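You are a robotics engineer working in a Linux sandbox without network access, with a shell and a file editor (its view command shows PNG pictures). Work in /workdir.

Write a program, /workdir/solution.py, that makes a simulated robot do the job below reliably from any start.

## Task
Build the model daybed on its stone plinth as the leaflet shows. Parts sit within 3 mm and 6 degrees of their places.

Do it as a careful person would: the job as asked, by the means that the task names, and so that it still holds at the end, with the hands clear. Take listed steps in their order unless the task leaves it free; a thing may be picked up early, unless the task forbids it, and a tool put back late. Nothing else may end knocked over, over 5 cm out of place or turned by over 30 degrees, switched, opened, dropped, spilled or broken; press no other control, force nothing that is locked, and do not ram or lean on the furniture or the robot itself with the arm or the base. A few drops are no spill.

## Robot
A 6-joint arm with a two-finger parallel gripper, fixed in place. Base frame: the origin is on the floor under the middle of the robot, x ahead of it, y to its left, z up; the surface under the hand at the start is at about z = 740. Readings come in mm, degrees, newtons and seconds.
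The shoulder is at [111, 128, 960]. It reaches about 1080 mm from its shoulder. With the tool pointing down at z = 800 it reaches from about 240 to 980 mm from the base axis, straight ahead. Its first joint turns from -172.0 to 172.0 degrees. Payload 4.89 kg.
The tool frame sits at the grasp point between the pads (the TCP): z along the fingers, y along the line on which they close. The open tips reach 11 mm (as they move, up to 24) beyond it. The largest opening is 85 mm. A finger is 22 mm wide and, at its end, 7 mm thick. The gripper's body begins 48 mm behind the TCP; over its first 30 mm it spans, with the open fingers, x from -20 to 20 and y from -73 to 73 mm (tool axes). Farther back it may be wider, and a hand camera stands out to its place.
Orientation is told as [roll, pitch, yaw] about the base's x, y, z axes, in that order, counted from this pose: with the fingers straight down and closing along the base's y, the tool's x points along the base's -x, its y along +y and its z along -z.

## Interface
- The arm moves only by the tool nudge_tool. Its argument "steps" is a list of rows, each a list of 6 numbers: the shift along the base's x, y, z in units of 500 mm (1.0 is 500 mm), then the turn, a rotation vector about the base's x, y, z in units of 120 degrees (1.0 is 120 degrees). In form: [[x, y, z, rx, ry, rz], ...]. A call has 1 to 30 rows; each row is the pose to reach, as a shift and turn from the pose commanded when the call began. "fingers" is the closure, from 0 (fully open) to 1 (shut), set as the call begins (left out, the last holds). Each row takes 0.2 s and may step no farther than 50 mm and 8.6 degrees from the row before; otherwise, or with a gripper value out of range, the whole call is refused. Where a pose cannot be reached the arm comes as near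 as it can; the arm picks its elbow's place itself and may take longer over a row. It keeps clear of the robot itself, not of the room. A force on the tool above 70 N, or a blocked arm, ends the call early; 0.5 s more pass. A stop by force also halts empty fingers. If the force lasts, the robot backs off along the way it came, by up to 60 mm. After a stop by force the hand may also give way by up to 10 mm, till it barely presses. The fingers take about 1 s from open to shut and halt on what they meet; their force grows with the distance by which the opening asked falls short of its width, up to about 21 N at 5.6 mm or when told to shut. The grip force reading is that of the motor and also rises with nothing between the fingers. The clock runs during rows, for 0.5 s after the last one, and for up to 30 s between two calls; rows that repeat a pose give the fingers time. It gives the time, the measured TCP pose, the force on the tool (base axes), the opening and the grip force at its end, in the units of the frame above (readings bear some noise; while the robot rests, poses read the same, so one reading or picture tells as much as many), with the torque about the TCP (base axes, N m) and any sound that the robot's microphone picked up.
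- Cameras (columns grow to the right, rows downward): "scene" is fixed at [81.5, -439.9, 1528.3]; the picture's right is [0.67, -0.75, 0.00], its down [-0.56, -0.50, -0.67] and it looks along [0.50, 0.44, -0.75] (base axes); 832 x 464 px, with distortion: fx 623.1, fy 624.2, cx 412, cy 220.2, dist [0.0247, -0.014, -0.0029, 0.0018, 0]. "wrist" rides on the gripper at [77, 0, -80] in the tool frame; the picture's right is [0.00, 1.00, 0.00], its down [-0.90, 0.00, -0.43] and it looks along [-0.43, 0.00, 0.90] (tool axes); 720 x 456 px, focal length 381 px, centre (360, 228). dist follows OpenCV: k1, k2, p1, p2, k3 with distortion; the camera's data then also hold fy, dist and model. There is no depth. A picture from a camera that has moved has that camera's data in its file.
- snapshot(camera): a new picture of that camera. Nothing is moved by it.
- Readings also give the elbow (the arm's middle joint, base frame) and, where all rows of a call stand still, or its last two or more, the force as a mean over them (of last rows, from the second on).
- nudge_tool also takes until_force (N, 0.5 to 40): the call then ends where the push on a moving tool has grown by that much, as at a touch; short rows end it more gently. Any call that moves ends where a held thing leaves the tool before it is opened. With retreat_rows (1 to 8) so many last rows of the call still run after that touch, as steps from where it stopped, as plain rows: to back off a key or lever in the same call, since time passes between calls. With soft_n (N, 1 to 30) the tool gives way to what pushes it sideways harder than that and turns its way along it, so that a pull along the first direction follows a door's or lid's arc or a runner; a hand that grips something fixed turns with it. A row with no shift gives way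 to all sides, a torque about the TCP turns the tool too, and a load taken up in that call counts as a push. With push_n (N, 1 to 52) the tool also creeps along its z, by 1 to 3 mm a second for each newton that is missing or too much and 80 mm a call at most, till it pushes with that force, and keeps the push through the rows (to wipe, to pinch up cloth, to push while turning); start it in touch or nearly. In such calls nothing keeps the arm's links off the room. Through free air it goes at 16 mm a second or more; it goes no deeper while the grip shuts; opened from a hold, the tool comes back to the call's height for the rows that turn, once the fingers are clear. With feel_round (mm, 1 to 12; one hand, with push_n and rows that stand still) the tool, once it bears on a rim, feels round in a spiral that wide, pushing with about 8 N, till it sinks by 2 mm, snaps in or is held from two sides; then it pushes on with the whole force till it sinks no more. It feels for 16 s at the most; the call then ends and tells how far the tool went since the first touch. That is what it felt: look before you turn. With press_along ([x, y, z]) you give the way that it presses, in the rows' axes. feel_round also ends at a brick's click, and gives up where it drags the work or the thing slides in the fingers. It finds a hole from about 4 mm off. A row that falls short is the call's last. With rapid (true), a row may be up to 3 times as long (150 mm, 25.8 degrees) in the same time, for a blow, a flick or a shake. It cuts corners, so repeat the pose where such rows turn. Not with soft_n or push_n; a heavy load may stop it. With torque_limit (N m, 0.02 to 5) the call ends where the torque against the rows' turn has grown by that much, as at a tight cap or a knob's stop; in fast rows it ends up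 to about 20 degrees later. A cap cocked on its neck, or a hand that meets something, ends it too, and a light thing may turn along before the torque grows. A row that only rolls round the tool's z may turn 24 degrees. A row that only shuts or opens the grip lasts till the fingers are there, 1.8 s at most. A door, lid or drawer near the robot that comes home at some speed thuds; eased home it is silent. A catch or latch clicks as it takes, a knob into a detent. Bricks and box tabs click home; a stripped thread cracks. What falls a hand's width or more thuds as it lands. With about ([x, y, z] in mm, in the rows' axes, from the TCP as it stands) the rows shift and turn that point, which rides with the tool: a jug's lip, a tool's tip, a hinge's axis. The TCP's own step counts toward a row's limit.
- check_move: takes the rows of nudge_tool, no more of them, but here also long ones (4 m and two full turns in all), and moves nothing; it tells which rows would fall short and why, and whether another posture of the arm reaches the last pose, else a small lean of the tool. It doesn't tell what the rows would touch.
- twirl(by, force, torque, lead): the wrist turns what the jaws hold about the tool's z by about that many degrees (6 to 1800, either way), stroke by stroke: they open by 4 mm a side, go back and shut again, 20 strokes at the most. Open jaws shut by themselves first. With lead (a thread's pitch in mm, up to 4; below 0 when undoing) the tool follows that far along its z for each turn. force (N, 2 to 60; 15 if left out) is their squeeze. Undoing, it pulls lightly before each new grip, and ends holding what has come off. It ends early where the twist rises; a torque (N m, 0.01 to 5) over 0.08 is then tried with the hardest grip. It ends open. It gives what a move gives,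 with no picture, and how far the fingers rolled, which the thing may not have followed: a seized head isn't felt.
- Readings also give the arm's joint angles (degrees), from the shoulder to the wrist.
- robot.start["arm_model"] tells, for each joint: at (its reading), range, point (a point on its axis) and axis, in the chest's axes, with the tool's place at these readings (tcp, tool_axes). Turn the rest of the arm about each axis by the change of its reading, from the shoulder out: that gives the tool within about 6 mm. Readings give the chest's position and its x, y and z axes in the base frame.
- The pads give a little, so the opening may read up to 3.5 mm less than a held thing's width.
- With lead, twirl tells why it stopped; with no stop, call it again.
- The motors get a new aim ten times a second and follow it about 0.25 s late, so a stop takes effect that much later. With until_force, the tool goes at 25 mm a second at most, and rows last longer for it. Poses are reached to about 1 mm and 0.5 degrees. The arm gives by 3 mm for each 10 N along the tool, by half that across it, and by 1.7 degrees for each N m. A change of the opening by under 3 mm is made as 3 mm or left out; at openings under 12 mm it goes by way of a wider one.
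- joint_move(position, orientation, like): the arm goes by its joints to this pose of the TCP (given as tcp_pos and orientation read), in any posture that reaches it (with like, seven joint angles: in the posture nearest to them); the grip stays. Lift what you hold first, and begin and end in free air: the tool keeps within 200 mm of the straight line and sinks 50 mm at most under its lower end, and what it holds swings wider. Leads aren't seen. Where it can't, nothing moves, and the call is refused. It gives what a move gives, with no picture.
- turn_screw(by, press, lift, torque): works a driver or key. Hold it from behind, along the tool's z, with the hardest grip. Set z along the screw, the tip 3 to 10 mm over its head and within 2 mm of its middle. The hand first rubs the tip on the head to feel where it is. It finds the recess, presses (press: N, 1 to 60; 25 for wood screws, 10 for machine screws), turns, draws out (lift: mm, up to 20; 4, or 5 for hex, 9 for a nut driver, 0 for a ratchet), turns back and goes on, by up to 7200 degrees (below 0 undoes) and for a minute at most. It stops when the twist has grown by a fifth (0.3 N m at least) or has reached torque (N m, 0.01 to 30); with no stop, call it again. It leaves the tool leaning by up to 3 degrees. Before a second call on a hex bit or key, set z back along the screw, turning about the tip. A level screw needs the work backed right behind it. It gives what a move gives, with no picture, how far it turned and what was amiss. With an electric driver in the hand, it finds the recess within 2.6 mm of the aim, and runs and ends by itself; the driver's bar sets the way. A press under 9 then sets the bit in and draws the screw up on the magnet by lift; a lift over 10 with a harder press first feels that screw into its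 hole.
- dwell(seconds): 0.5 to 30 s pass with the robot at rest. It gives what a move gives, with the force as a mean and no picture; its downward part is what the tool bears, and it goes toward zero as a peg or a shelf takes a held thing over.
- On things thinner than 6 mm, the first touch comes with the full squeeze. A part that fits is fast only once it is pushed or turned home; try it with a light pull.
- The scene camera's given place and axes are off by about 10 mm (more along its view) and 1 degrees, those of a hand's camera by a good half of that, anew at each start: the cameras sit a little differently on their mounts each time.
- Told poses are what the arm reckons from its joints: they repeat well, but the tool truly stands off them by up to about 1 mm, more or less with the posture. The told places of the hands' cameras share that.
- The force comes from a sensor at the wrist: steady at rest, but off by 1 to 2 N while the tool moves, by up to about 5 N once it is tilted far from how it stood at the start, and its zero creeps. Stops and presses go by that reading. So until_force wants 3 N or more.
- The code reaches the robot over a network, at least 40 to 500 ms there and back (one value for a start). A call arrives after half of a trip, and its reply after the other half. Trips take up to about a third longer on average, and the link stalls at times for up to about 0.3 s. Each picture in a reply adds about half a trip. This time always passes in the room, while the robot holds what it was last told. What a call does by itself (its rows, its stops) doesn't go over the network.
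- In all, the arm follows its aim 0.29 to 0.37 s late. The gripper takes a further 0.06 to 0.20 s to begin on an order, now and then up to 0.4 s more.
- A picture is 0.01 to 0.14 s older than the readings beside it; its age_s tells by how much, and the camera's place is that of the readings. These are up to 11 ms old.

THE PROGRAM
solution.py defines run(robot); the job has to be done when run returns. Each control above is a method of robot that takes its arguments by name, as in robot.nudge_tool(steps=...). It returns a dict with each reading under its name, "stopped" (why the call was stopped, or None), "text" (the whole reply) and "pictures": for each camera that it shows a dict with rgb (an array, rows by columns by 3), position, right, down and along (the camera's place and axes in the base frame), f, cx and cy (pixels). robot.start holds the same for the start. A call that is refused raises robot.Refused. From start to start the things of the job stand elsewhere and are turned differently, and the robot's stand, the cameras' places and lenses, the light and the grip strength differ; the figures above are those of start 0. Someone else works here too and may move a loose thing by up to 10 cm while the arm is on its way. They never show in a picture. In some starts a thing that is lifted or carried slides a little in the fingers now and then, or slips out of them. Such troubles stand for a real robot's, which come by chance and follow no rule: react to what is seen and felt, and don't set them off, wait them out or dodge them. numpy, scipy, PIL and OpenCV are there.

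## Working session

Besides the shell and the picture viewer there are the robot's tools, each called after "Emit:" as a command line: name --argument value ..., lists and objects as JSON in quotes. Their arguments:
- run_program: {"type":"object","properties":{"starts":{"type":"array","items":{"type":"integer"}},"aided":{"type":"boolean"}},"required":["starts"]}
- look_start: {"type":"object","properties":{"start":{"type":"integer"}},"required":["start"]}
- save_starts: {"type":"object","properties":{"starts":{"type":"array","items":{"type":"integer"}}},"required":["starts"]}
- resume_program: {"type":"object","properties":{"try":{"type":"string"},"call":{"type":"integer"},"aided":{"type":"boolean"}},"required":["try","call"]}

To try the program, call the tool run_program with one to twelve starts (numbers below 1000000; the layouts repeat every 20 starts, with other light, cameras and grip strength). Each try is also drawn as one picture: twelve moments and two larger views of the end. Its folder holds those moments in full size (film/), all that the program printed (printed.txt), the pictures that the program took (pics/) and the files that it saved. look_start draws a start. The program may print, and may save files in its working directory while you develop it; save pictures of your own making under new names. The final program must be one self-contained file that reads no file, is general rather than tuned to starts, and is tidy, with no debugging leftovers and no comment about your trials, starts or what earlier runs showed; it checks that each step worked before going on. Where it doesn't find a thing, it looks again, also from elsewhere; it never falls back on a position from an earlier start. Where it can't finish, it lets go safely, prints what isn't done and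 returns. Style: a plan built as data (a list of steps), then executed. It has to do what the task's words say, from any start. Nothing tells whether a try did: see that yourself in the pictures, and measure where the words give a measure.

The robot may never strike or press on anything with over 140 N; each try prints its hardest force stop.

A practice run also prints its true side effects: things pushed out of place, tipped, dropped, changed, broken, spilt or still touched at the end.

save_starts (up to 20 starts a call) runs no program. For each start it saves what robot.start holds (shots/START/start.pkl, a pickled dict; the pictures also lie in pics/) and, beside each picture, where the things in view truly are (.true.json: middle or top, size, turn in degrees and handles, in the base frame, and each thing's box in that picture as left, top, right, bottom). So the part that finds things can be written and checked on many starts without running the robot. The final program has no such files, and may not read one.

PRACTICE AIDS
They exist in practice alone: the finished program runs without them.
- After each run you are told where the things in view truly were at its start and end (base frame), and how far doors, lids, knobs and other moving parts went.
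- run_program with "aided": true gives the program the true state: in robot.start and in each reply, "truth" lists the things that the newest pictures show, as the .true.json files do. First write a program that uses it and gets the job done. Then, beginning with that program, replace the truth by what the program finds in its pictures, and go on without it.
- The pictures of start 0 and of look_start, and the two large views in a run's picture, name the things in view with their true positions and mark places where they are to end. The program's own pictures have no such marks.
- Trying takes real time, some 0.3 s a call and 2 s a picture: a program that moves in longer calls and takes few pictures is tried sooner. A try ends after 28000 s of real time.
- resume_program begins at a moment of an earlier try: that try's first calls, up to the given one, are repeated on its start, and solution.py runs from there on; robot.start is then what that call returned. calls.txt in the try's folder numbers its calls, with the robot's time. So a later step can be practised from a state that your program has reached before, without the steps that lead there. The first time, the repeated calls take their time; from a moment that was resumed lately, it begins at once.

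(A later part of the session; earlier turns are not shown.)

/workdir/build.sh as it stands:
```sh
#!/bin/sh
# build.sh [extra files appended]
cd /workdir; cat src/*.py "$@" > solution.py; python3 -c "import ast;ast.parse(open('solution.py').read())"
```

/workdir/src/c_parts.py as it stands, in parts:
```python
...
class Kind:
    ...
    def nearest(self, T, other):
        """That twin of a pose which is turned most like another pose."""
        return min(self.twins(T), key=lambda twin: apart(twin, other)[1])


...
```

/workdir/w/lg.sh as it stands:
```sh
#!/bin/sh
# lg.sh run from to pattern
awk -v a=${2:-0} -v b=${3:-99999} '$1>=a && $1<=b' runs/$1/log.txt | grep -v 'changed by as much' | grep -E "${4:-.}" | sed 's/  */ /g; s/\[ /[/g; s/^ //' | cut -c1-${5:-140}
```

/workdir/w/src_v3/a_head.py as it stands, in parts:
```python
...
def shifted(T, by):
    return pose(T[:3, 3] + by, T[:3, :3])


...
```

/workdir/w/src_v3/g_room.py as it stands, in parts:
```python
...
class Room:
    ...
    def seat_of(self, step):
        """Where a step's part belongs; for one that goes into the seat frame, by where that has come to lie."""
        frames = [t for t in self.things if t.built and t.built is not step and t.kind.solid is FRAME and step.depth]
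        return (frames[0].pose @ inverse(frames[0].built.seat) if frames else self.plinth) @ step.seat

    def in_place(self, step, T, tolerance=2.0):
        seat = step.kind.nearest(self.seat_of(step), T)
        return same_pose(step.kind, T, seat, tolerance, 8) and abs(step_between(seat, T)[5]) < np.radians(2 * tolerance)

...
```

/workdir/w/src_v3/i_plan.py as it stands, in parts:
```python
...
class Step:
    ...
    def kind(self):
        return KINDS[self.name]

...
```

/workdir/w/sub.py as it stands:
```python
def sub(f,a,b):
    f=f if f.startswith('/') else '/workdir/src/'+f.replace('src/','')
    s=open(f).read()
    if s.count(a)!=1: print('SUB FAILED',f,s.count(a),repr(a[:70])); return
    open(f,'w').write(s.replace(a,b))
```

```bash
cd /workdir && python3 - <<'E'
import sys; sys.path.insert(0,'w')
from sub import sub
sub('src/g_room.py','''        seat = step.kind.nearest(self.seat_of(step), T)
        return''','''        """Is a pose near enough to a step's seat? No part can lie lower than that, whatever it seems."""
        seat = step.kind.nearest(self.seat_of(step), T)
        T = shifted(T, np.clip(seat[2, 3] - T[2, 3], 0, 3) * Z)
        return''')
E
ls runs/005_start0/pics runs/00[1-9]* -d; ls runs/005_start0/pics; cat w/dev.py | head -60
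```

```text
runs/002_start1
runs/003_start0
runs/004_start0
runs/005_start0
runs/005_start0/pics
runs/006_start0
runs/007_start0
runs/008_start0
runs/009_start0
runs/009_start1
runs/009_start4
runs/009_start7
000_scene.json
000_scene.png
000_wrist.json
000_wrist.png
005_wrist.json
005_wrist.png
008_wrist.json
008_wrist.png
012_wrist.json
012_wrist.png
015_wrist.json
015_wrist.png
019_wrist.json
019_wrist.png
022_wrist.json
022_wrist.png
026_wrist.json
026_wrist.png
029_wrist.json
029_wrist.png
033_wrist.json
033_wrist.png
036_wrist.json
036_wrist.png
040_wrist.json
040_wrist.png
045_wrist.json
045_wrist.png
050_wrist.json
050_wrist.png
055_wrist.json
055_wrist.png
060_wrist.json
060_wrist.png
065_wrist.json
065_wrist.png
070_wrist.json
070_wrist.png
075_wrist.json
075_wrist.png
080_wrist.json
080_wrist.png
085_wrist.json
085_wrist.png
090_wrist.json
090_wrist.png
import glob,os,pickle,sys,json,time
_here=os.path.dirname(os.path.abspath(__file__)) if '__file__' in globals() else '/workdir/w'
_src=''.join(open(f).read() for f in sorted(glob.glob('/workdir/src/*.py')))
open('/tmp/lib_all.py','w').write(_src)
exec(compile(_src,'/tmp/lib_all.py','exec'),globals())
np.set_printoptions(precision=2,suppress=True,linewidth=160)
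def gam(im,g=0.7): return (255*(np.clip(im,0,255)/255.)**g).astype(np.uint8)
def montage(ims,cols,path='/workdir/w/a.png'):
    h=max(i.shape[0] for i in ims); w=max(i.shape[1] for i in ims)
    ims=[cv2.copyMakeBorder(i,0,h-i.shape[0],0,w-i.shape[1],0) for i in ims]
    while len(ims)%cols: ims.append(ims[0]*0)
    cv2.imwrite(path,np.vstack([np.hstack(ims[i:i+cols]) for i in range(0,len(ims),cols)]))
def overlay(view,items,size=480,pad=12,draw=True):
    """items: list of (solid,T); crop round the first"""
    s,T=items[0]
    uv,_=view.project(carry(T,s.corners)); lo=uv.min(0)-pad; hi=uv.max(0)+pad
    lo=np.maximum(lo,0); hi=np.minimum(hi,view.size)
    if (hi<=lo+4).any(): return np.zeros((size,size,3),np.uint8)
    k=size/max(hi-lo)
    M=np.array([[k,0,-lo[0]*k],[0,k,-lo[1]*k]])
    im=cv2.warpAffine(gam(view.rgb[:,:,::-1]),M,tuple(int(v) for v in (hi-lo)*k),flags=cv2.INTER_CUBIC)
    for s,T in items if draw else []:
        e=seen_edges(s,T,view)
        if e is None: continue
        for p,o in zip(e.uv,e.outline):
            cv2.circle(im,tuple(int(round(v*16)) for v in (p-lo)*k),14,(0,255,0) if o else (255,200,0),-1,cv2.LINE_AA,4)
    return im
def ortho(view,T,x,y,k=10,grid=5):
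    """the plane z=0 of T, k px per mm"""
    gx,gy=np.meshgrid(np.arange(x[0],x[1],1/k),np.arange(y[1],y[0],-1/k))
    uv,_=view.project(carry(T,np.c_[gx.ravel(),gy.ravel(),0*gx.ravel()]))
    uv=uv.reshape(*gx.shape,2).astype(np.float32)
    im=gam(cv2.remap(np.ascontiguousarray(view.rgb[:,:,::-1]),uv[...,0],uv[...,1],cv2.INTER_CUBIC),0.55)
    for a in np.arange(np.ceil(x[0]/grid)*grid,x[1],grid):
        for b in np.arange(np.ceil(y[0]/grid)*grid,y[1],grid):
            cv2.circle(im,(int(round((a-x[0])*k)),int(round((y[1]-b)*k))),1,(0,255,0) if a and b else (255,0,0),-1)
        if a%(2*grid)==0: cv2.putText(im,'%d'%a,(int((a-x[0])*k)-8,im.shape[0]-3),0,.35,(255,255,255))
    for b in np.arange(np.ceil(y[0]/grid)*grid,y[1],grid):
        if b%(2*grid)==0: cv2.putText(im,'%d'%b,(0,int((y[1]-b)*k)+4),0,.35,(255,255,255))
    return im
def mkview(d,cam):
    T=d['told']; v=View(dict(rgb=d['rgb'],position=T[:3,3],right=T[:3,0],down=T[:3,1],along=T[:3,2],f=380.8,cx=360.,cy=228.),cam,d['gap']); return v
def loadrun(name,P):
    L=pickle.load(open(glob.glob(f'/workdir/runs/{name}*/log.pkl')[0],'rb'))
    cam=Camera(table_chroma(L[0][1]['rgb'])); D={}
    for t,d in L: D.setdefault(t,[]).append(mkview(d,cam) if 'told' in d else d)
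    P,r=calibrate(cam,D['cal'],P,(14,10,8,4,3,2,2))
    print('cal',P[:3,3],cam.seat[:3,3],np.degrees(rotation_vector(cam.seat[:3,:3])),r)
    for k in D:
        for v in D[k]:
            if isinstance(v,View): v.mask_hand()
    return D,cam,P
def loadlog(pat):
    L=pickle.load(open(sorted(glob.glob(f'/workdir/runs/{pat}/log.pkl'))[-1],'rb')); D={}; cam=None
    for t,d in L:
        if isinstance(d,dict) and 'png' in d:
            d['rgb']=cv2.imdecode(d['png'],1)
            cam=cam or Camera(table_chroma(d['rgb']))
            D.setdefault(t,[]).append(mkview(d,cam))
        else: D[t]=d
```

View /workdir/runs/005_start0/pics/005_wrist.png

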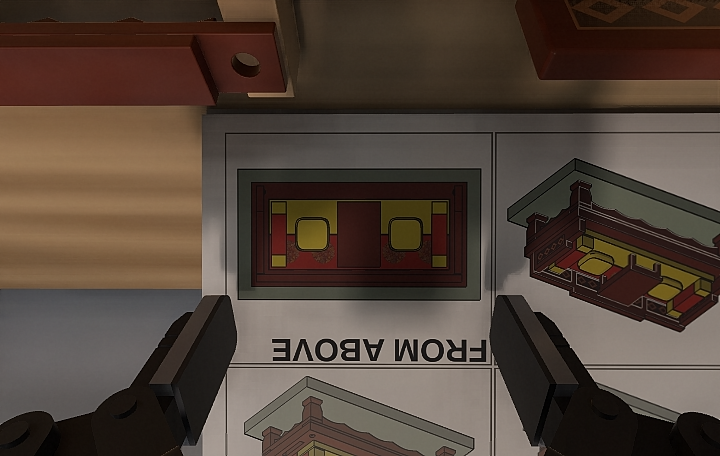

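```bash
cd /workdir && ./build.sh w/dbg.py
```

```text
(no output)
```

Emit:
run_program --starts '[110,111,112,113,114,115,116,117,118,119]'

```text
start 110: the program ran to its end; ended at 790 s after 459 calls; force stops 0; side effects: none; picture: runs/031_start110/film.png
truly, at the start (base frame, mm): stone plinth middle [518.0, 143.0, 748.0], turned 178.0 degrees; model leg middle [569.0, -281.0, 770.0], turned 113.0 degrees; model leg middle [718.0, -75.0, 770.0], turned -57.0 degrees; model leg middle [536.0, 23.0, 770.0], turned 143.0 degrees; model leg middle [795.0, -138.0, 773.0], turned 68.0 degrees; short apron middle [764.0, -269.0, 751.0], turned -13.0 degrees; long apron middle [700.0, 83.0, 756.0], turned -90.0 degrees; short apron middle [733.0, -177.0, 751.0], turned -80.0 degrees; long apron middle [750.0, 83.0, 756.0], turned -90.0 degrees; seat frame middle [659.0, 289.0, 746.0], turned 1.0 degrees; yellow model pad middle [715.0, 413.0, 746.0], turned -5.0 degrees; red model pad middle [463.0, 374.0, 746.0], turned 82.0 degrees; model backrest middle [805.0, 83.0, 764.0], turned -90.0 degrees; model armrest middle [555.0, -166.0, 760.0], turned 0.0 degrees; model armrest middle [555.0, -212.0, 760.0], turned 0.0 degrees; model bolster middle [390.0, -2.0, 747.0], turned -103.0 degrees
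truly, at the end (base frame, mm): stone plinth middle [518.0, 143.0, 748.0], turned 178.0 degrees; model leg middle [413.0, 102.0, 776.0], turned -2.0 degrees; model leg middle [416.0, 192.0, 776.0], turned 178.0 degrees; model leg middle [621.0, 95.0, 776.0], turned 178.0 degrees; long apron middle [518.0, 99.0, 785.0], turned -2.0 degrees; short apron middle [414.0, 147.0, 785.0], turned -92.0 degrees; seat frame middle [518.0, 144.0, 802.0], turned 178.0 degrees; yellow model pad middle [519.0, 164.0, 810.0], turned -2.0 degrees; red model pad middle [518.0, 125.0, 810.0], turned -2.0 degrees; model backrest middle [517.0, 97.0, 820.0], turned -2.0 degrees; model armrest middle [412.0, 153.0, 816.0], turned -92.0 degrees; model armrest middle [624.0, 146.0, 816.0], turned -92.0 degrees; model bolster middle [432.0, 146.0, 823.0], turned 178.0 degrees; model cushion middle [469.0, 146.0, 823.0], turned 178.0 degrees; model bolster middle [603.0, 141.0, 823.0], turned -2.0 degrees; model cushion middle [569.0, 142.0, 823.0], turned -92.0 degrees
Trying again: the armrest is not in the fingers

start 111: the program ran to its end; ended at 1220 s after 746 calls; force stops 0; side effects: none; picture: runs/031_start111/film.png
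truly, at the start (base frame, mm): stone plinth middle [663.0, 35.0, 748.0], turned 17.0 degrees; model leg middle [864.0, -127.0, 770.0], turned -71.0 degrees; model leg middle [812.0, -228.0, 770.0], turned -146.0 degrees; model leg middle [994.0, -231.0, 770.0], turned -110.0 degrees; model leg middle [541.0, -136.0, 770.0], turned -103.0 degrees; short apron middle [872.0, -299.0, 751.0], turned -149.0 degrees; long apron middle [850.0, 33.0, 756.0], turned -90.0 degrees; short apron middle [1069.0, -281.0, 751.0], turned 7.0 degrees; long apron middle [900.0, 33.0, 756.0], turned -90.0 degrees; seat frame middle [751.0, 256.0, 746.0], turned -6.0 degrees; yellow model pad middle [721.0, 366.0, 746.0], turned 0.0 degrees; red model pad middle [668.0, 427.0, 746.0], turned -1.0 degrees; model backrest middle [955.0, 33.0, 764.0], turned -90.0 degrees; model armrest middle [705.0, -216.0, 760.0], turned 0.0 degrees; model armrest middle [705.0, -262.0, 760.0], turned 0.0 degrees; model bolster middle [597.0, -193.0, 747.0], turned 3.0 degrees
truly, at the end (base frame, mm): stone plinth middle [663.0, 35.0, 748.0], turned 17.0 degrees; model leg middle [773.0, 21.0, 777.0], turned -73.0 degrees; model leg middle [749.0, 108.0, 777.0], turned 16.0 degrees; long apron middle [675.0, -20.0, 792.0], turned 22.0 degrees; short apron middle [760.0, 65.0, 786.0], turned -75.0 degrees; long apron middle [585.0, 79.0, 768.0], turned 46.0 degrees; seat frame middle [609.0, -48.0, 811.0], turned -7.0 degrees; yellow model pad middle [605.0, -64.0, 825.0], turned -8.0 degrees; red model pad middle [611.0, -27.0, 816.0], turned -7.0 degrees; model backrest middle [614.0, 2.0, 821.0], turned 173.0 degrees; model armrest middle [502.0, -37.0, 819.0], turned 83.0 degrees; model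 armrest middle [915.0, -126.0, 755.0], turned -180.0 degrees; model bolster middle [526.0, -25.0, 829.0], turned -6.0 degrees; model cushion middle [655.0, -47.0, 835.0], turned 82.0 degrees; model bolster middle [683.0, -51.0, 837.0], turned -18.0 degrees; model cushion middle [558.0, -33.0, 831.0], turned -11.0 degrees
Trying again: the armrest does not go in
Trying again: the armrest is not in the fingers
Trying again: the armrest lies a little differently
Trying again: the armrest is not in the fingers
Trying again: the plinth is not where it was
Trying again: the plinth is not to be seen
Trying again: the plinth is not where it was
Trying again: the plinth is not to be seen
Trying again: the armrest is not in the fingers
Trying again: the plinth is not where it was
Trying again: the plinth is not to be seen
Trying again: the plinth is not where it was
Giving up: the plinth is not where it was. Not put in: armrest

start 112: the program ran to its end; ended at 1240 s after 564 calls; force stops 0; side effects: none; picture: runs/031_start112/film.png
truly, at the start (base frame, mm): stone plinth middle [646.0, 180.0, 748.0], turned -91.0 degrees; model leg middle [771.0, -88.0, 770.0], turned 142.0 degrees; model leg middle [518.0, 201.0, 770.0], turned 101.0 degrees; model leg middle [857.0, 41.0, 770.0], turned -105.0 degrees; model leg middle [801.0, -208.0, 770.0], turned 168.0 degrees; short apron middle [958.0, -109.0, 751.0], turned 95.0 degrees; long apron middle [750.0, 183.0, 756.0], turned -90.0 degrees; short apron middle [865.0, -42.0, 761.0], turned -90.0 degrees; long apron middle [800.0, 183.0, 756.0], turned -90.0 degrees; seat frame middle [661.0, 404.0, 746.0], turned -1.0 degrees; yellow model pad middle [741.0, 527.0, 746.0], turned 176.0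 degrees; red model pad middle [436.0, 469.0, 746.0], turned -40.0 degrees; model backrest middle [855.0, 183.0, 764.0], turned -90.0 degrees; model armrest middle [605.0, -66.0, 760.0], turned 0.0 degrees; model armrest middle [605.0, -112.0, 760.0], turned 0.0 degrees; model bolster middle [440.0, -128.0, 747.0], turned 176.0 degrees
truly, at the end (base frame, mm): stone plinth middle [646.0, 180.0, 748.0], turned -91.0 degrees; long apron middle [691.0, 179.0, 785.0], turned 89.0 degrees; seat frame middle [646.0, 180.0, 802.0], turned -91.0 degrees; yellow model pad middle [626.0, 180.0, 810.0], turned 89.0 degrees; red model pad middle [664.0, 180.0, 810.0], turned 88.0 degrees; model backrest middle [693.0, 179.0, 820.0], turned -91.0 degrees; model armrest middle [643.0, 286.0, 816.0], turned -2.0 degrees; model armrest middle [639.0, 74.0, 816.0], turned -1.0 degrees; model bolster middle [644.0, 93.0, 823.0], turned -91.0 degrees; model cushion middle [644.0, 129.0, 823.0], turned -1.0 degrees; model bolster middle [646.0, 265.0, 823.0], turned 88.0 degrees; model cushion middle [647.0, 230.0, 823.0], turned 89.0 degrees; model table middle [645.0, 180.0, 828.0], turned -91.0 degrees; daybed leaflet middle [995.0, 251.0, 873.0], turned -92.0 degrees
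Trying again: the leg is not in the fingers
Trying again: the leg is not in the fingers
Trying again: the leg is not in the fingers
Trying again: the red pad is not in the fingers
Trying again: the red pad is not in the fingers

start 113: the program ran to its end; ended at 1038 s after 544 calls; force stops 0; side effects: none; picture: runs/031_start113/film.png
truly, at the start (base frame, mm): stone plinth middle [440.0, -386.0, 748.0], turned -2.0 degrees; model leg middle [373.0, -818.0, 770.0], turned 132.0 degrees; model leg middle [466.0, -715.0, 749.0], turned -146.0 degrees; model leg middle [175.0, -543.0, 770.0], turned 13.0 degrees; model leg middle [253.0, -450.0, 770.0], turned -70.0 degrees; short apron middle [347.0, -735.0, 751.0], turned -141.0 degrees; long apron middle [589.0, -542.0, 756.0], turned -135.0 degrees; short apron middle [511.0, -783.0, 761.0], turned -135.0 degrees; long apron middle [624.0, -578.0, 756.0], turned -135.0 degrees; seat frame middle [690.0, -324.0, 746.0], turned -41.0 degrees; yellow model pad middle [737.0, -218.0, 746.0], turned -47.0 degrees; red model pad middle [855.0, -249.0, 746.0], turned -48.0 degrees; model backrest middle [663.0, -617.0, 764.0], turned -135.0 degrees; model armrest middle [310.0, -616.0, 760.0], turned -45.0 degrees; model armrest middle [278.0, -648.0, 760.0], turned -45.0 degrees; model bolster middle [537.0, -887.0, 747.0], turned -162.0 degrees
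truly, at the end (base frame, mm): stone plinth middle [440.0, -386.0, 748.0], turned -2.0 degrees; model leg middle [543.0, -435.0, 776.0], turned -92.0 degrees; model leg middle [339.0, -337.0, 776.0], turned 177.0 degrees; model leg middle [335.0, -427.0, 776.0], turned -2.0 degrees; short apron middle [337.0, -382.0, 785.0], turned -93.0 degrees; seat frame middle [441.0, -386.0, 802.0], turned -2.0 degrees; yellow model pad middle [441.0, -406.0, 810.0], turned -2.0 degrees; red model pad middle [442.0, -368.0, 810.0], turned -2.0 degrees; model backrest middle [443.0, -339.0, 820.0], turned -2.0 degrees; model armrest middle [546.0, -395.0, 816.0], turned 88.0 degrees; model armrest middle [335.0, -388.0, 816.0], turned 88.0 degrees; model bolster middle [527.0, -389.0, 823.0], turned 178.0 degrees; model cushion middle [491.0, -388.0, 823.0], turned -91.0 degrees; model bolster middle [355.0, -383.0, 823.0], turned 178.0 degrees; model cushion middle [392.0, -385.0, 823.0], turned 177.0 degrees; model table middle [441.0, -386.0, 828.0], turned -2.0 degrees
Trying again: the short apron is not in the fingers
Trying again: the red pad is not in the fingers
Trying again: the cushion is not in the fingers

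start 114: the program ran to its end; ended at 772 s after 485 calls; force stops 0; side effects: none; picture: runs/031_start114/film.png
truly, at the start (base frame, mm): stone plinth middle [633.0, 52.0, 748.0], turned -90.0 degrees; model leg middle [926.0, -234.0, 770.0], turned 118.0 degrees; model leg middle [650.0, -109.0, 770.0], turned 4.0 degrees; model leg middle [417.0, -38.0, 770.0], turned 29.0 degrees; model leg middle [694.0, -333.0, 770.0], turned 172.0 degrees; short apron middle [815.0, -192.0, 761.0], turned -90.0 degrees; long apron middle [836.0, 273.0, 751.0], turned -106.0 degrees; short apron middle [912.0, -284.0, 751.0], turned -165.0 degrees; long apron middle [800.0, 33.0, 756.0], turned -90.0 degrees; seat frame middle [644.0, 258.0, 746.0], turned 0.0 degrees; yellow model pad middle [661.0, 374.0, 746.0], turned -1.0 degrees; red model pad middle [612.0, 438.0, 746.0], turned 3.0 degrees; model backrest middle [855.0, 33.0, 764.0], turned -90.0 degrees; model armrest middle [605.0, -216.0, 760.0], turned 0.0 degrees; model armrest middle [605.0, -262.0, 760.0], turned 0.0 degrees; model bolster middle [702.0, -233.0, 747.0], turned -131.0 degrees
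truly, at the end (base frame, mm): stone plinth middle [633.0, 52.0, 748.0], turned -90.0 degrees; model leg middle [679.0, -51.0, 776.0], turned 0.0 degrees; model leg middle [588.0, 156.0, 776.0], turned 90.0 degrees; model leg middle [589.0, -52.0, 776.0], turned 90.0 degrees; short apron middle [634.0, -52.0, 785.0], turned -180.0 degrees; seat frame middle [633.0, 52.0, 802.0], turned -90.0 degrees; yellow model pad middle [614.0, 53.0, 810.0], turned 90.0 degrees; red model pad middle [651.0, 53.0, 810.0], turned 90.0 degrees; model backrest middle [680.0, 52.0, 820.0], turned 91.0 degrees; model armrest middle [627.0, 159.0, 816.0], turned 0.0 degrees; model armrest middle [628.0, -53.0, 816.0], turned 0.0 degrees; model bolster middle [634.0, -33.0, 823.0], turned -90.0 degrees; model cushion middle [632.0, 3.0, 823.0], turned 1.0 degrees; model bolster middle [632.0, 138.0, 823.0], turned -90.0 degrees; model cushion middle [634.0, 104.0, 823.0], turned 90.0 degrees; model table middle [632.0, 52.0, 828.0], turned -90.0 degrees
Trying again: the seat frame is not in the fingers

start 115: the program ran to its end; ended at 816 s after 455 calls; force stops 0; side effects: none; picture: runs/031_start115/film.png
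truly, at the start (base frame, mm): stone plinth middle [612.0, 182.0, 748.0], turned -175.0 degrees; model leg middle [570.0, 326.0, 770.0], turned 172.0 degrees; model leg middle [708.0, 51.0, 770.0], turned -180.0 degrees; model leg middle [799.0, -116.0, 770.0], turned 47.0 degrees; model leg middle [827.0, -76.0, 770.0], turned 110.0 degrees; short apron middle [865.0, -42.0, 761.0], turned -90.0 degrees; long apron middle [800.0, 183.0, 756.0], turned -90.0 degrees; short apron middle [915.0, -42.0, 761.0], turned -90.0 degrees; long apron middle [850.0, 183.0, 756.0], turned -90.0 degrees; seat frame middle [722.0, 378.0, 746.0], turned 5.0 degrees; yellow model pad middle [681.0, 525.0, 746.0], turned 2.0 degrees; red model pad middle [663.0, 595.0, 746.0], turned -4.0 degrees; model backrest middle [905.0, 183.0, 764.0], turned -90.0 degrees; model armrest middle [655.0, -66.0, 760.0], turned 0.0 degrees; model armrest middle [655.0, -112.0, 760.0], turned 0.0 degrees; model bolster middle [514.0, 39.0, 747.0], turned 7.0 degrees
truly, at the end (base frame, mm): stone plinth middle [612.0, 182.0, 748.0], turned -175.0 degrees; long apron middle [616.0, 137.0, 785.0], turned 5.0 degrees; seat frame middle [613.0, 182.0, 802.0], turned -175.0 degrees; yellow model pad middle [612.0, 202.0, 810.0], turned 5.0 degrees; red model pad middle [615.0, 163.0, 810.0], turned 5.0 degrees; model backrest middle [617.0, 135.0, 820.0], turned -175.0 degrees; model armrest middle [718.0, 196.0, 816.0], turned -85.0 degrees; model armrest middle [507.0, 178.0, 816.0], turned -85.0 degrees; model bolster middle [527.0, 175.0, 823.0], turned -175.0 degrees; model cushion middle [664.0, 187.0, 823.0], turned -174.0 degrees; model bolster middle [699.0, 190.0, 823.0], turned -175.0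 degrees; model cushion middle [564.0, 178.0, 823.0], turned 6.0 degrees; model table middle [613.0, 183.0, 828.0], turned -175.0 degrees

start 116: the program ran to its end; ended at 866 s after 465 calls; force stops 0; side effects: none; picture: runs/031_start116/film.png
truly, at the start (base frame, mm): stone plinth middle [572.0, 163.0, 748.0], turned -92.0 degrees; model leg middle [412.0, -49.0, 770.0], turned 130.0 degrees; model leg middle [419.0, -181.0, 770.0], turned 111.0 degrees; model leg middle [721.0, -65.0, 770.0], turned -44.0 degrees; model leg middle [441.0, 221.0, 770.0], turned 39.0 degrees; short apron middle [939.0, -97.0, 751.0], turned 3.0 degrees; long apron middle [700.0, 183.0, 756.0], turned -90.0 degrees; short apron middle [815.0, -183.0, 751.0], turned 18.0 degrees; long apron middle [750.0, 183.0, 756.0], turned -90.0 degrees; seat frame middle [509.0, 454.0, 746.0], turned 170.0 degrees; yellow model pad middle [796.0, 492.0, 746.0], turned 177.0 degrees; red model pad middle [631.0, 583.0, 746.0], turned -1.0 degrees; model backrest middle [805.0, 183.0, 764.0], turned -90.0 degrees; model armrest middle [555.0, -66.0, 760.0], turned 0.0 degrees; model armrest middle [555.0, -112.0, 760.0], turned 0.0 degrees; model bolster middle [664.0, -115.0, 747.0], turned 85.0 degrees
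truly, at the end (base frame, mm): stone plinth middle [572.0, 163.0, 748.0], turned -92.0 degrees; model leg middle [531.0, 269.0, 776.0], turned -93.0 degrees; model leg middle [523.0, 61.0, 776.0], turned 87.0 degrees; model leg middle [613.0, 58.0, 776.0], turned -2.0 degrees; short apron middle [567.0, 60.0, 785.0], turned -3.0 degrees; seat frame middle [572.0, 164.0, 802.0], turned -92.0 degrees; yellow model pad middle [553.0, 165.0, 810.0], turned -92.0 degrees; red model pad middle [591.0, 164.0, 810.0], turned 88.0 degrees; model backrest middle [619.0, 163.0, 820.0], turned -92.0 degrees; model armrest middle [571.0, 270.0, 816.0], turned -2.0 degrees; model armrest middle [563.0, 58.0, 816.0], turned -3.0 degrees; model bolster middle [575.0, 250.0, 823.0], turned 87.0 degrees; model cushion middle [570.0, 113.0, 823.0], turned -2.0 degrees; model bolster middle [568.0, 79.0, 823.0], turned -92.0 degrees; model cushion middle [575.0, 215.0, 823.0], turned -92.0 degrees; model table middle [572.0, 164.0, 828.0], turned -93.0 degrees

start 117: the program ran to its end; ended at 850 s after 492 calls; force stops 0; side effects: none; picture: runs/031_start117/film.png
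truly, at the start (base frame, mm): stone plinth middle [733.0, 27.0, 748.0], turned -88.0 degrees; model leg middle [868.0, -151.0, 770.0], turned 19.0 degrees; model leg middle [599.0, 65.0, 770.0], turned 21.0 degrees; model leg middle [819.0, -256.0, 770.0], turned -97.0 degrees; model leg middle [801.0, -208.0, 770.0], turned 77.0 degrees; short apron middle [807.0, -323.0, 751.0], turned -38.0 degrees; long apron middle [850.0, 33.0, 756.0], turned -90.0 degrees; short apron middle [930.0, -319.0, 751.0], turned 127.0 degrees; long apron middle [900.0, 33.0, 756.0], turned -90.0 degrees; seat frame middle [715.0, 249.0, 746.0], turned -7.0 degrees; yellow model pad middle [742.0, 367.0, 746.0], turned -179.0 degrees; red model pad middle [694.0, 439.0, 746.0], turned 7.0 degrees; model backrest middle [955.0, 33.0, 764.0], turned -90.0 degrees; model armrest middle [705.0, -216.0, 760.0], turned 0.0 degrees; model armrest middle [705.0, -262.0, 760.0], turned 0.0 degrees; model bolster middle [614.0, -48.0, 747.0], turned -177.0 degrees
truly, at the end (base frame, mm): stone plinth middle [733.0, 27.0, 748.0], turned -88.0 degrees; model leg middle [781.0, -76.0, 776.0], turned -88.0 degrees; model leg middle [691.0, -78.0, 776.0], turned -88.0 degrees; model leg middle [685.0, 130.0, 776.0], turned -179.0 degrees; short apron middle [735.0, -77.0, 785.0], turned -178.0 degrees; seat frame middle [733.0, 28.0, 802.0], turned -88.0 degrees; yellow model pad middle [713.0, 27.0, 810.0], turned -88.0 degrees; red model pad middle [751.0, 27.0, 810.0], turned 92.0 degrees; model backrest middle [780.0, 28.0, 820.0], turned -89.0 degrees; model armrest middle [725.0, 133.0, 816.0], turned 1.0 degrees; model armrest middle [730.0, -78.0, 816.0], turned 1.0 degrees;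 model bolster middle [734.0, -58.0, 823.0], turned 91.0 degrees; model cushion middle [732.0, 77.0, 823.0], turned -179.0 degrees; model bolster middle [731.0, 114.0, 823.0], turned 91.0 degrees; model cushion middle [734.0, -21.0, 823.0], turned 89.0 degrees; model table middle [732.0, 27.0, 828.0], turned 92.0 degrees

start 118: the program ran to its end; ended at 966 s after 468 calls; force stops 0; side effects: none; picture: runs/031_start118/film.png
truly, at the start (base frame, mm): stone plinth middle [467.0, -364.0, 748.0], turned -64.0 degrees; model leg middle [312.0, -587.0, 764.0], turned -35.0 degrees; model leg middle [494.0, -801.0, 773.0], turned -30.0 degrees; model leg middle [297.0, -733.0, 770.0], turned 55.0 degrees; model leg middle [249.0, -503.0, 770.0], turned 32.0 degrees; short apron middle [476.0, -747.0, 761.0], turned -135.0 degrees; long apron middle [589.0, -542.0, 756.0], turned -135.0 degrees; short apron middle [183.0, -736.0, 751.0], turned -33.0 degrees; long apron middle [624.0, -578.0, 756.0], turned -135.0 degrees; seat frame middle [684.0, -320.0, 746.0], turned -43.0 degrees; yellow model pad middle [738.0, -217.0, 746.0], turned -46.0 degrees; red model pad middle [801.0, -178.0, 746.0], turned -43.0 degrees; model backrest middle [663.0, -617.0, 764.0], turned -135.0 degrees; model armrest middle [310.0, -616.0, 760.0], turned -45.0 degrees; model armrest middle [278.0, -648.0, 760.0], turned -45.0 degrees; model bolster middle [353.0, -803.0, 747.0], turned 72.0 degrees
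truly, at the end (base frame, mm): stone plinth middle [467.0, -365.0, 748.0], turned -64.0 degrees; model leg middle [472.0, -478.0, 776.0], turned -154.0 degrees; model leg middle [381.0, -291.0, 776.0], turned -154.0 degrees; short apron middle [421.0, -271.0, 785.0], turned -154.0 degrees; long apron middle [426.0, -385.0, 785.0], turned -64.0 degrees; seat frame middle [467.0, -364.0, 802.0], turned -64.0 degrees; yellow model pad middle [450.0, -373.0, 810.0], turned -64.0 degrees; red model pad middle [484.0, -356.0, 810.0], turned -64.0 degrees; model backrest middle [509.0, -344.0, 820.0], turned -64.0 degrees; model armrest middle [416.0, -271.0, 816.0], turned 26.0 degrees; model armrest middle [509.0, -461.0, 816.0], turned 26.0 degrees; model bolster middle [429.0, -287.0, 823.0], turned -64.0 degrees; model cushion middle [445.0, -319.0, 823.0], turned -154.0 degrees; model bolster middle [504.0, -442.0, 823.0], turned 116.0 degrees; model cushion middle [489.0, -410.0, 823.0], turned 116.0 degrees; model table middle [467.0, -364.0, 828.0], turned -64.0 degrees

start 119: the program ran to its end; ended at 1105 s after 640 calls; force stops 0; side effects: none; picture: runs/031_start119/film.png
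truly, at the start (base frame, mm): stone plinth middle [628.0, 35.0, 748.0], turned -90.0 degrees; model leg middle [524.0, 99.0, 770.0], turned 155.0 degrees; model leg middle [684.0, -232.0, 770.0], turned -123.0 degrees; model leg middle [508.0, -297.0, 770.0], turned 20.0 degrees; model leg middle [512.0, -83.0, 770.0], turned -43.0 degrees; short apron middle [682.0, -345.0, 751.0], turned -6.0 degrees; long apron middle [750.0, 33.0, 756.0], turned -90.0 degrees; short apron middle [865.0, -192.0, 761.0], turned -90.0 degrees; long apron middle [800.0, 33.0, 756.0], turned -90.0 degrees; seat frame middle [555.0, 302.0, 746.0], turned 176.0 degrees; yellow model pad middle [797.0, 284.0, 746.0], turned 116.0 degrees; red model pad middle [610.0, 428.0, 746.0], turned 11.0 degrees; model backrest middle [855.0, 33.0, 764.0], turned -90.0 degrees; model armrest middle [605.0, -216.0, 760.0], turned 0.0 degrees; model armrest middle [605.0, -262.0, 760.0], turned 0.0 degrees; model bolster middle [881.0, -324.0, 747.0], turned -112.0 degrees
truly, at the end (base frame, mm): stone plinth middle [628.0, 35.0, 748.0], turned -90.0 degrees; model leg middle [583.0, 139.0, 776.0], turned 90.0 degrees; model leg middle [584.0, -69.0, 776.0], turned -89.0 degrees; model leg middle [674.0, -68.0, 776.0], turned 90.0 degrees; short apron middle [628.0, 140.0, 785.0], turned 0.0 degrees; short apron middle [629.0, -68.0, 785.0], turned -180.0 degrees; seat frame middle [629.0, 35.0, 802.0], turned -90.0 degrees; yellow model pad middle [610.0, 36.0, 810.0], turned -89.0 degrees; red model pad middle [647.0, 35.0, 810.0], turned -89.0 degrees; model backrest middle [676.0, 36.0, 820.0], turned 91.0 degrees; model armrest middle [625.0, -70.0, 816.0], turned 0.0 degrees; model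 armrest middle [623.0, 141.0, 816.0], turned 1.0 degrees; model bolster middle [630.0, -52.0, 823.0], turned -90.0 degrees; model cushion middle [628.0, 84.0, 823.0], turned 1.0 degrees; model bolster middle [628.0, 121.0, 823.0], turned -89.0 degrees; model cushion middle [630.0, -14.0, 823.0], turned 91.0 degrees
Trying again: the long apron is not in the fingers
Trying again: the yellow pad is not in the fingers
Trying again: the armrest is not in the fingers
Trying again: the backrest is not in the fingers
```

```bash
cd /workdir; w/lg.sh 031_start111 700 1020 '.' 170 | grep -v 'seated\|check bolster\|check cushion\|check low'
```

```text
700.3 #148 held [-6.08 -0.1 5.45 -0.06 -0.05 -0.15] 0.51 0.91 0.91
704.8 #149 held [5.27 0.02 -1.95 -0.13 -2.19 0.34] 0.69 0.83 0.83
706.4 #150 model [-0.37 -0.01 -0.03] 0.08 0.85
706.4 #150 miss [1.25 0.09 0.62]
709.1 #151 model [0.13 -0.18 0.04] 0.04 0.67
709.1 #151 miss [1.03 0.21 2.25]
711.0 #152 model [-0.14 0.02 -0.07] 0.02 0.62
711.0 #152 miss [0.12 0.34 0.68]
713.2 #152 in short 7.71 force [1.1 0.1 1.1] at [-0.07 -0.55 7.71 -0.32 0.18 0.07]
715.6 #153 model [0.21 0.25 0.3 ] 0.11 0.70
715.6 #153 miss [0.5 0.89 0.38]
717.4 #154 model [-0.2 -0.36 0.1 ] 0.09 0.79
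717.4 #154 miss [0.17 0.1 0.78]
719.6 #154 in short 7.62 force [0.5 0.3 0.6] at [0.28 -0. 7.62 0.11 -0.21 -0.01]
722.1 #155 held [-0.47 -0.04 -7.01 -0.05 -9.57 -0.26] 0.55 0.85 0.85
723.9 #156 model [0.25 0.28 -0.08] 0.15 0.86
723.9 #156 miss [0.69 0.67 0.95]
727.0 #156 in: blocked 4.67
730.0 #156 in: blocked 3.17
732.5 #157 held [0.69 -0.02 2.49 0.02 -7.26 -0.11] 0.67 0.92 0.92
735.4 #158 model [-0.19 -0.06 -0.11] 0.05 0.91
735.4 #158 miss [0.38 0.09 0.34]
738.0 #158 in: blocked 8.62
740.9 #158 in: blocked 7.62
743.5 #159 held [-0. 0. 0.89 0. -3.44 0. ] 0.76 0.90 0.91
745.0 #160 model [0.15 -0.25 -0.16] 0.09 0.85
745.0 #160 miss [0.42 0.29 0.5 ]
745.0 #160 PRINT Trying again: the armrest does not go in
751.0 #161 held [-0. -0.01 1.67 0. -4.01 -0. ] 0.82 0.90 0.93
754.1 #161 set down [-0.38 0.21 13.15] [0.5 -0.3 -0.1]
770.7 #165 model [0.19 0.03 -0.04] 0.09 0.70
770.7 #165 missing []
770.7 #165 STEP armrest (106 -5 58) from [709. -263. 774.] cost 3.4 w8 tip[0, 0, 30] tilt 23/0 gaps 26/20 drop 5.5
778.1 #166 confirm [-0.35 -0.52 -0.02] 0.48 0.48
784.2 #166 took short 0.49 error [-0.06 0.51 0.55] gap 0.00 force [1.24 -0.28 -0.43]
784.2 #166 !lost armrest [708.15 -264.38 774.02] goal [766.9 59.71 796.45] gap 0.00
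787.4 #166 PRINT Trying again: the armrest is not in the fingers
800.1 #170 found armrest [703.33 -263.8 760. ] -1 tilt 0 0.85
800.1 #170 missing []
800.1 #170 STEP armrest (106 -5 58) from [703. -264. 760.] cost 2.5 w8 tip[0, 0, 30] tilt 0/0 gaps 26/20 drop 5.5
805.2 #171 confirm [-0.26 -0. -0.05] 0.01 0.87
810.0 #171 took short -0.63 error [-0.16 0.8 -0.64] gap 7.90 force [0.54 -0.24 0.25]
811.5 #172 held [-0.83 -0.1 2.66 -0.13 -1.95 0.22] 0.71 0.86 0.86
816.0 #173 held [-0. 0.01 -1.5 -0. 2.11 0.01] 0.72 0.81 0.89
817.5 #174 model [-0.12 0.17 -0.01] 0.04 0.84
817.5 #174 miss [0.32 1.13 0.14]
820.6 #175 model [-0.17 0.17 0.09] 0.03 0.74
820.6 #175 miss [0.41 0.24 0.18]
822.7 #175 in short -0.37 force [0.7 -0.1 0.2] at [0.48 -0.06 -0.37 -0.01 -0.14 0.31]
830.3 #175 pressed 0.77 [0.7 0. 1. ]
831.8 #176 model [0.14 -0.08 -0.16] 0.08 0.73
831.8 #176 inspect [5.18 -2.77 -0.01 0.17 -0.35 0.31] 0.31 0.50
848.8 #180 model [0.15 -0.16 0.04] 0.09 0.65
848.8 #180 check armrest [766.9 59.84 814.4 ] [5.98 1.88 -1.33 3.3 -7.77 0.35] 0.55
848.8 #180 missing []
848.8 #180 STEP armrest (106 -5 58) None
848.8 #180 park armrest from [770. 61. 813.] cost 9.5 w11 tip[-47, 1, 20] tilt 20/38 gaps 29/23 drop 5
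863.8 #181 confirm [-1.59 -3.3 -0. ] 3.10 0.27
863.8 #181 PRINT Trying again: the armrest lies a little differently
863.8 #181 STEP armrest (106 -5 58) None
863.8 #181 park armrest from [769. 57. 813.] cost 9.5 w11 tip[-47, 1, 20] tilt 20/38 gaps 29/23 drop 5
871.0 #182 confirm [-0.57 2.53 0. ] 2.04 0.26
876.7 #182 took short -0.09 error [0.12 0.49 0.84] gap 9.70 force [-0.94 -0.47 2.68]
887.6 #184 set down [0.56 -0.51 0.34] [1.9 -0.1 1. ]
903.4 #188 check armrest [552.66 -280.8 754.33] [2.92 5.24 -4.23 -20.71 -8.91 11.19] 0.83
903.4 #188 missing []
903.4 #188 STEP armrest (106 -5 58) None
903.4 #188 park armrest from [552. -276. 745.] cost 2.2 w26 tip[33, 2, 23] tilt 1/30 gaps 44/38 drop 0
914.7 #189 confirm [-0.27 0.07 -0.2 ] 0.22 0.70
920.8 #189 took short -0.12 error [-0.22 -0.4 -0.12] gap 0.00 force [0.6 0.38 -0.14]
920.8 #189 !lost armrest [551.81 -275.99 744.56] goal [916.94 -113.19 751.32] gap 0.00
924.0 #189 PRINT Trying again: the armrest is not in the fingers
935.9 #193 found armrest [568.58 -195.98 744. ] 33 tilt 90 0.83
935.9 #193 missing []
935.9 #193 STEP armrest (106 -5 58) None
935.9 #193 park armrest from [569. -196. 744.] cost 2.2 w26 tip[33, 2, 23] tilt 0/30 gaps 44/38 drop 0
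946.9 #194 confirm [-0.17 -0.3 -0.21] 0.05 0.79
951.8 #194 took short -0.20 error [-0.26 -0.06 -0.1 ] gap 25.90 force [0.49 0.44 0.23]
953.3 #195 held [-0. 0.01 -0.38 0. 1.77 -0. ] 0.59 0.88 0.87
959.0 #196 held [-0. -0.01 -0.13 -0. -0.56 0. ] 0.80 0.87 0.90
962.8 #196 set down [-0.07 -0.51 1.29] [1. 0.7 1. ]
979.3 #200 check armrest [916.77 -129.32 761.55] [-0.96 1.4 -13.66 -18.09 0.94 0.47] 0.81
979.3 #200 missing []
979.3 #200 STEP armrest (106 -5 58) from [916. -124. 752.] cost 7.5 w8 tip[33, 0, 30] tilt 43/10 gaps 26/20 drop 5.5
982.5 #201 confirm [-0.2 -0.36 0.05] 0.76 0.82
987.2 #201 took short 0.03 error [0.06 -0.49 0.09] gap 7.90 force [0.81 0.91 -1.29]
988.7 #202 held [-1.35 0.44 0.98 -0.2 -0.73 -0.25] 0.40 0.66 0.66
992.9 #203 held [-2. -0.28 3.01 -0.42 -1.25 -0. ] 0.71 0.89 0.89
994.4 #204 model [-0.68 0.14 0.01] 0.28 0.13
994.4 #204 PRINT Trying again: the plinth is not where it was
1000.1 #205 held [-0. -0.01 0.18 -0. -0. 0. ] 0.78 0.79 0.83
1003.8 #205 set down [0.43 0.13 0.36] [1.2 0.3 1.4]
1013.4 #207 model [-0.48 1.05 0.01] 0.21 0.10
```

View /workdir/runs/031_start111/film.png

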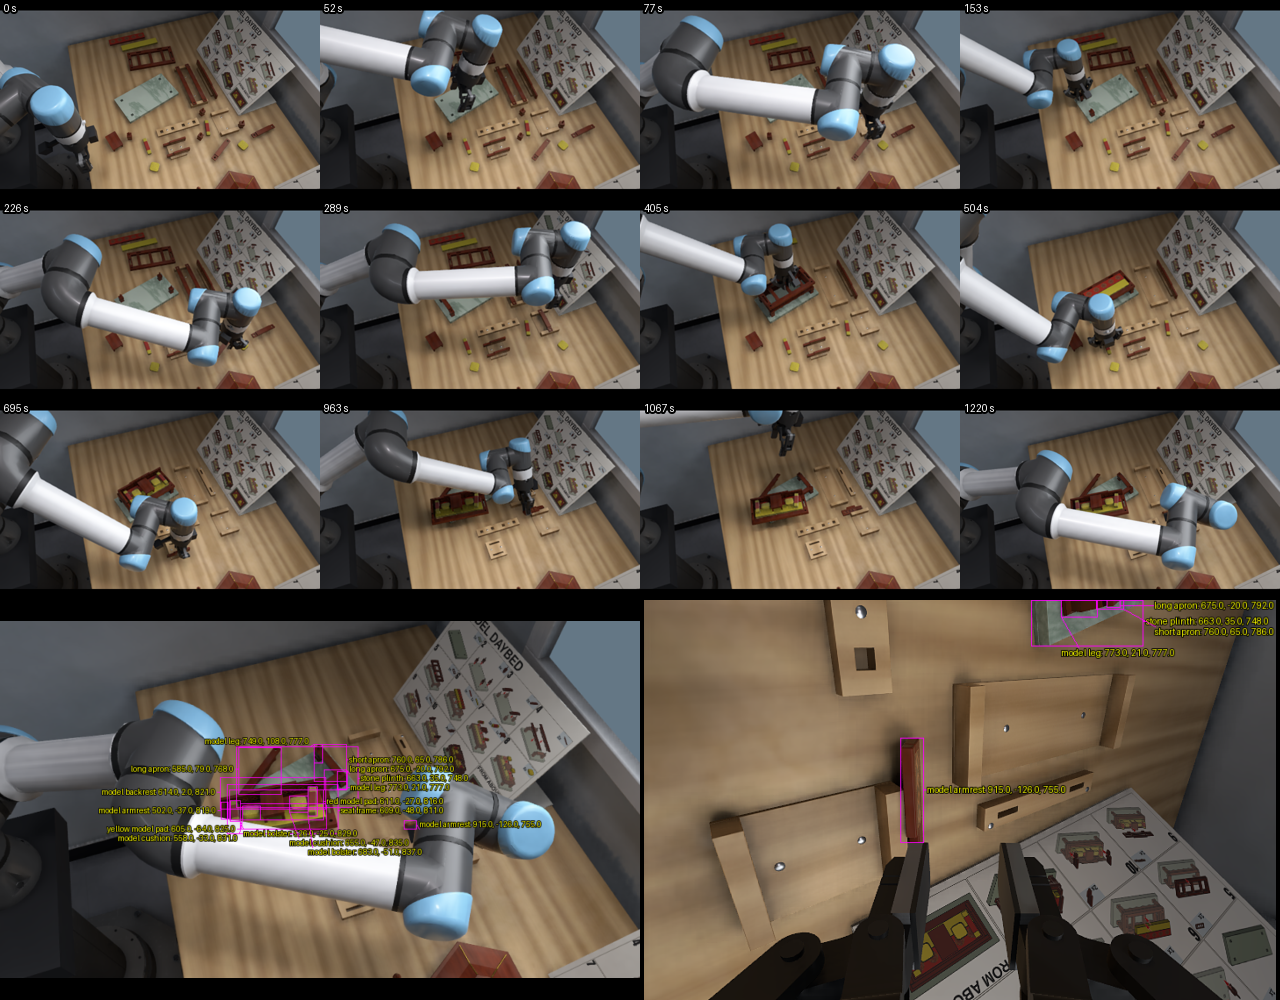

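```bash
cd /workdir && cat w/rv.py; w/lg.sh 031_start111 660 702 '.' 170;  w/lg.sh 031_start111 848 849 '.' 170; python3 w/rv.py 031_start111 176 177 178 179 180 183 -k
```

```text
exec(open('/workdir/w/dev.py').read())
class Run:
    def __init__(s,name):
        s.dir='/workdir/runs/'+name; s.S={}
        f=open(s.dir+'/state.pkl','rb')
        while True:
            try: d=pickle.load(f); s.S[d['n']]=d
            except Exception: break
        s.pics=sorted(glob.glob(s.dir+'/pics/*_wrist.png'),key=lambda p:int(os.path.basename(p).split('_')[0]))
        s.cam=Camera(s.S[1]['tint']); s.cam.seat=s.S[max(s.S)]['seat']
    def view(s,n):
        d=s.S[n]; off=len(s.pics)-len(s.S)
        return mkview(dict(told=d['told'],gap=d['gap'],rgb=cv2.imread(s.pics[n-1+max(off,0)])[:,:,::-1].copy()),s.cam)
    def things(s,n): return [Thing(KINDS[k],T,None if b is None else PLAN[b]) for k,T,b in s.S[n]['things']]
    def room(s,n):
        d=s.S[n]; r=Room(d['plinth']); r.bench=S=d['bench']; r.things=s.things(n)
        r.holders=[(h,S) for h in HOLDERS]; r.clutter=[(WALLS,S),(OTHER_KIT,S),(LEAFLET,S@pose((-50,50,0)))]
        return r
    def img(s,n,draw=True,crop=None,k=1):
        v=s.view(n); d=s.S[n]; im=cv2.resize(gam(v.rgb[:,:,::-1]),None,fx=k,fy=k,interpolation=cv2.INTER_CUBIC)
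        items=[t.placed for t in s.things(n)]+([(PLINTH,d['plinth'])] if d['plinth'] is not None else [])
        if d['held']:
            nm,H=d['held'][:2]; T=v.tool@H
            c=[i for i,t in enumerate(s.things(n)) if t.kind.name==nm and not t.built]
            items=[(KINDS[nm].solid,T)]+[it for i,it in enumerate(items) if not(i in c and np.linalg.norm(it[1][:3,3]-T[:3,3])<30)]
        for i,it in enumerate(items if draw else []):
            e=seen_edges(*it,v,[o for o in items if o is not it],4/k)
            if e is not None:
                for p in e.uv: cv2.circle(im,tuple(int(round(((a+.5)*k-.5)*16)) for a in p),12,(255,255,0) if d['held'] and i==0 else (0,255,0),-1,cv2.LINE_AA,4)
        if crop: im=im[crop[1]*k:crop[3]*k,crop[0]*k:crop[2]*k].copy()
        cv2.putText(im,'#%d'%n,(3,14),0,.5,(255,255,255))
        return im
if __name__=='__main__':
    import argparse
    a=argparse.ArgumentParser(); a.add_argument('run'); a.add_argument('n',type=int,nargs='+'); a.add_argument('-c',type=int,nargs=4); a.add_argument('-k',type=int,default=1); a.add_argument('-w',type=int,default=2); a.add_argument('-p',action='store_true')
    a=a.parse_args(); R=Run(a.run)
    montage([R.img(n,not a.p,a.c,a.k) for n in a.n],a.w)
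663.1 #140 took short -0.30 error [0.51 0.32 -0.2 ] gap 7.90 force [0.37 -0.28 0.49]
664.6 #141 held [-4.96 -0.15 5.03 -0.06 0.09 -0.12] 0.51 0.93 0.93
670.6 #142 held [4.43 -0.1 -3.29 -0.05 0.1 0.14] 0.85 0.93 0.93
672.0 #143 model [-0.27 0.46 -0.26] 0.01 0.80
672.0 #143 miss [0.19 0.31 0.3 ]
674.8 #144 model [-0.2 -0.09 -0.09] 0.02 0.69
674.8 #144 miss [0.06 1.31 0.59]
676.8 #145 model [-0.02 0.24 -0.04] 0.10 0.75
676.8 #145 miss [0.19 0.1 0.42]
678.7 #145 in short -0.42 force [0.6 0.1 0.2] at [-0.06 -0.02 -0.43 0.25 0.36 0.1 ]
686.6 #145 pressed 0.68 [0.6 0.1 0.8]
688.1 #146 model [0.24 -0.18 -0.12] 0.09 0.73
688.1 #146 inspect [0.09 0.34 0.02 0.15 0. 0.12] 0.43 0.45
688.1 #146 STEP armrest (106 -5 58) from [704. -263. 760.] cost 2.5 w8 tip[0, 0, 30] tilt 0/0 gaps 26/20 drop 5.5
693.0 #147 confirm [0.12 -0.41 -0.05] 0.04 0.87
698.8 #147 took short -0.23 error [-0.11 0.34 -0.13] gap 7.90 force [0.67 -0.05 0.48]
700.3 #148 held [-6.08 -0.1 5.45 -0.06 -0.05 -0.15] 0.51 0.91 0.91
848.8 #180 model [0.15 -0.16 0.04] 0.09 0.65
848.8 #180 check low table [664.12 33.34 826.86] [0.21 -0.51 -0.06 0. 0. 0.12] 0.50
848.8 #180 seated 0.48 [0.21 -0.51 -0.06 0. 0. 0.12]
848.8 #180 check bolster [746.35 58.51 822.1 ] [-0.66 -0.42 1.08 -0. -0. 0.18] 0.67
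848.8 #180 seated 0.55 [-0.66 -0.42 1.08 -0. -0. 0.18]
848.8 #180 check cushion [616.31 18.7 821.51] [0.97 -0.87 -0.15 -0. 0. -0.25] 0.51
848.8 #180 seated 0.34 [0.97 -0.87 -0.15 -0. 0. -0.25]
848.8 #180 check cushion [711.93 47.97 821.51] [0.46 -0.46 0.81 -0. 0. 0.59] 0.59
848.8 #180 seated 0.54 [0.46 -0.46 0.81 -0. 0. 0.59]
848.8 #180 check armrest [766.9 59.84 814.4 ] [5.98 1.88 -1.33 3.3 -7.77 0.35] 0.55
848.8 #180 seated 0.40 [5.98 1.88 -1.33 3.3 -7.77 0.35]
848.8 #180 missing []
848.8 #180 STEP armrest (106 -5 58) None
848.8 #180 park armrest from [770. 61. 813.] cost 9.5 w11 tip[-47, 1, 20] tilt 20/38 gaps 29/23 drop 5usage: rv.py [-h] [-c C C C C] [-k K] [-w W] [-p] run n [n ...]
rv.py: error: argument -k: expected one argument
```

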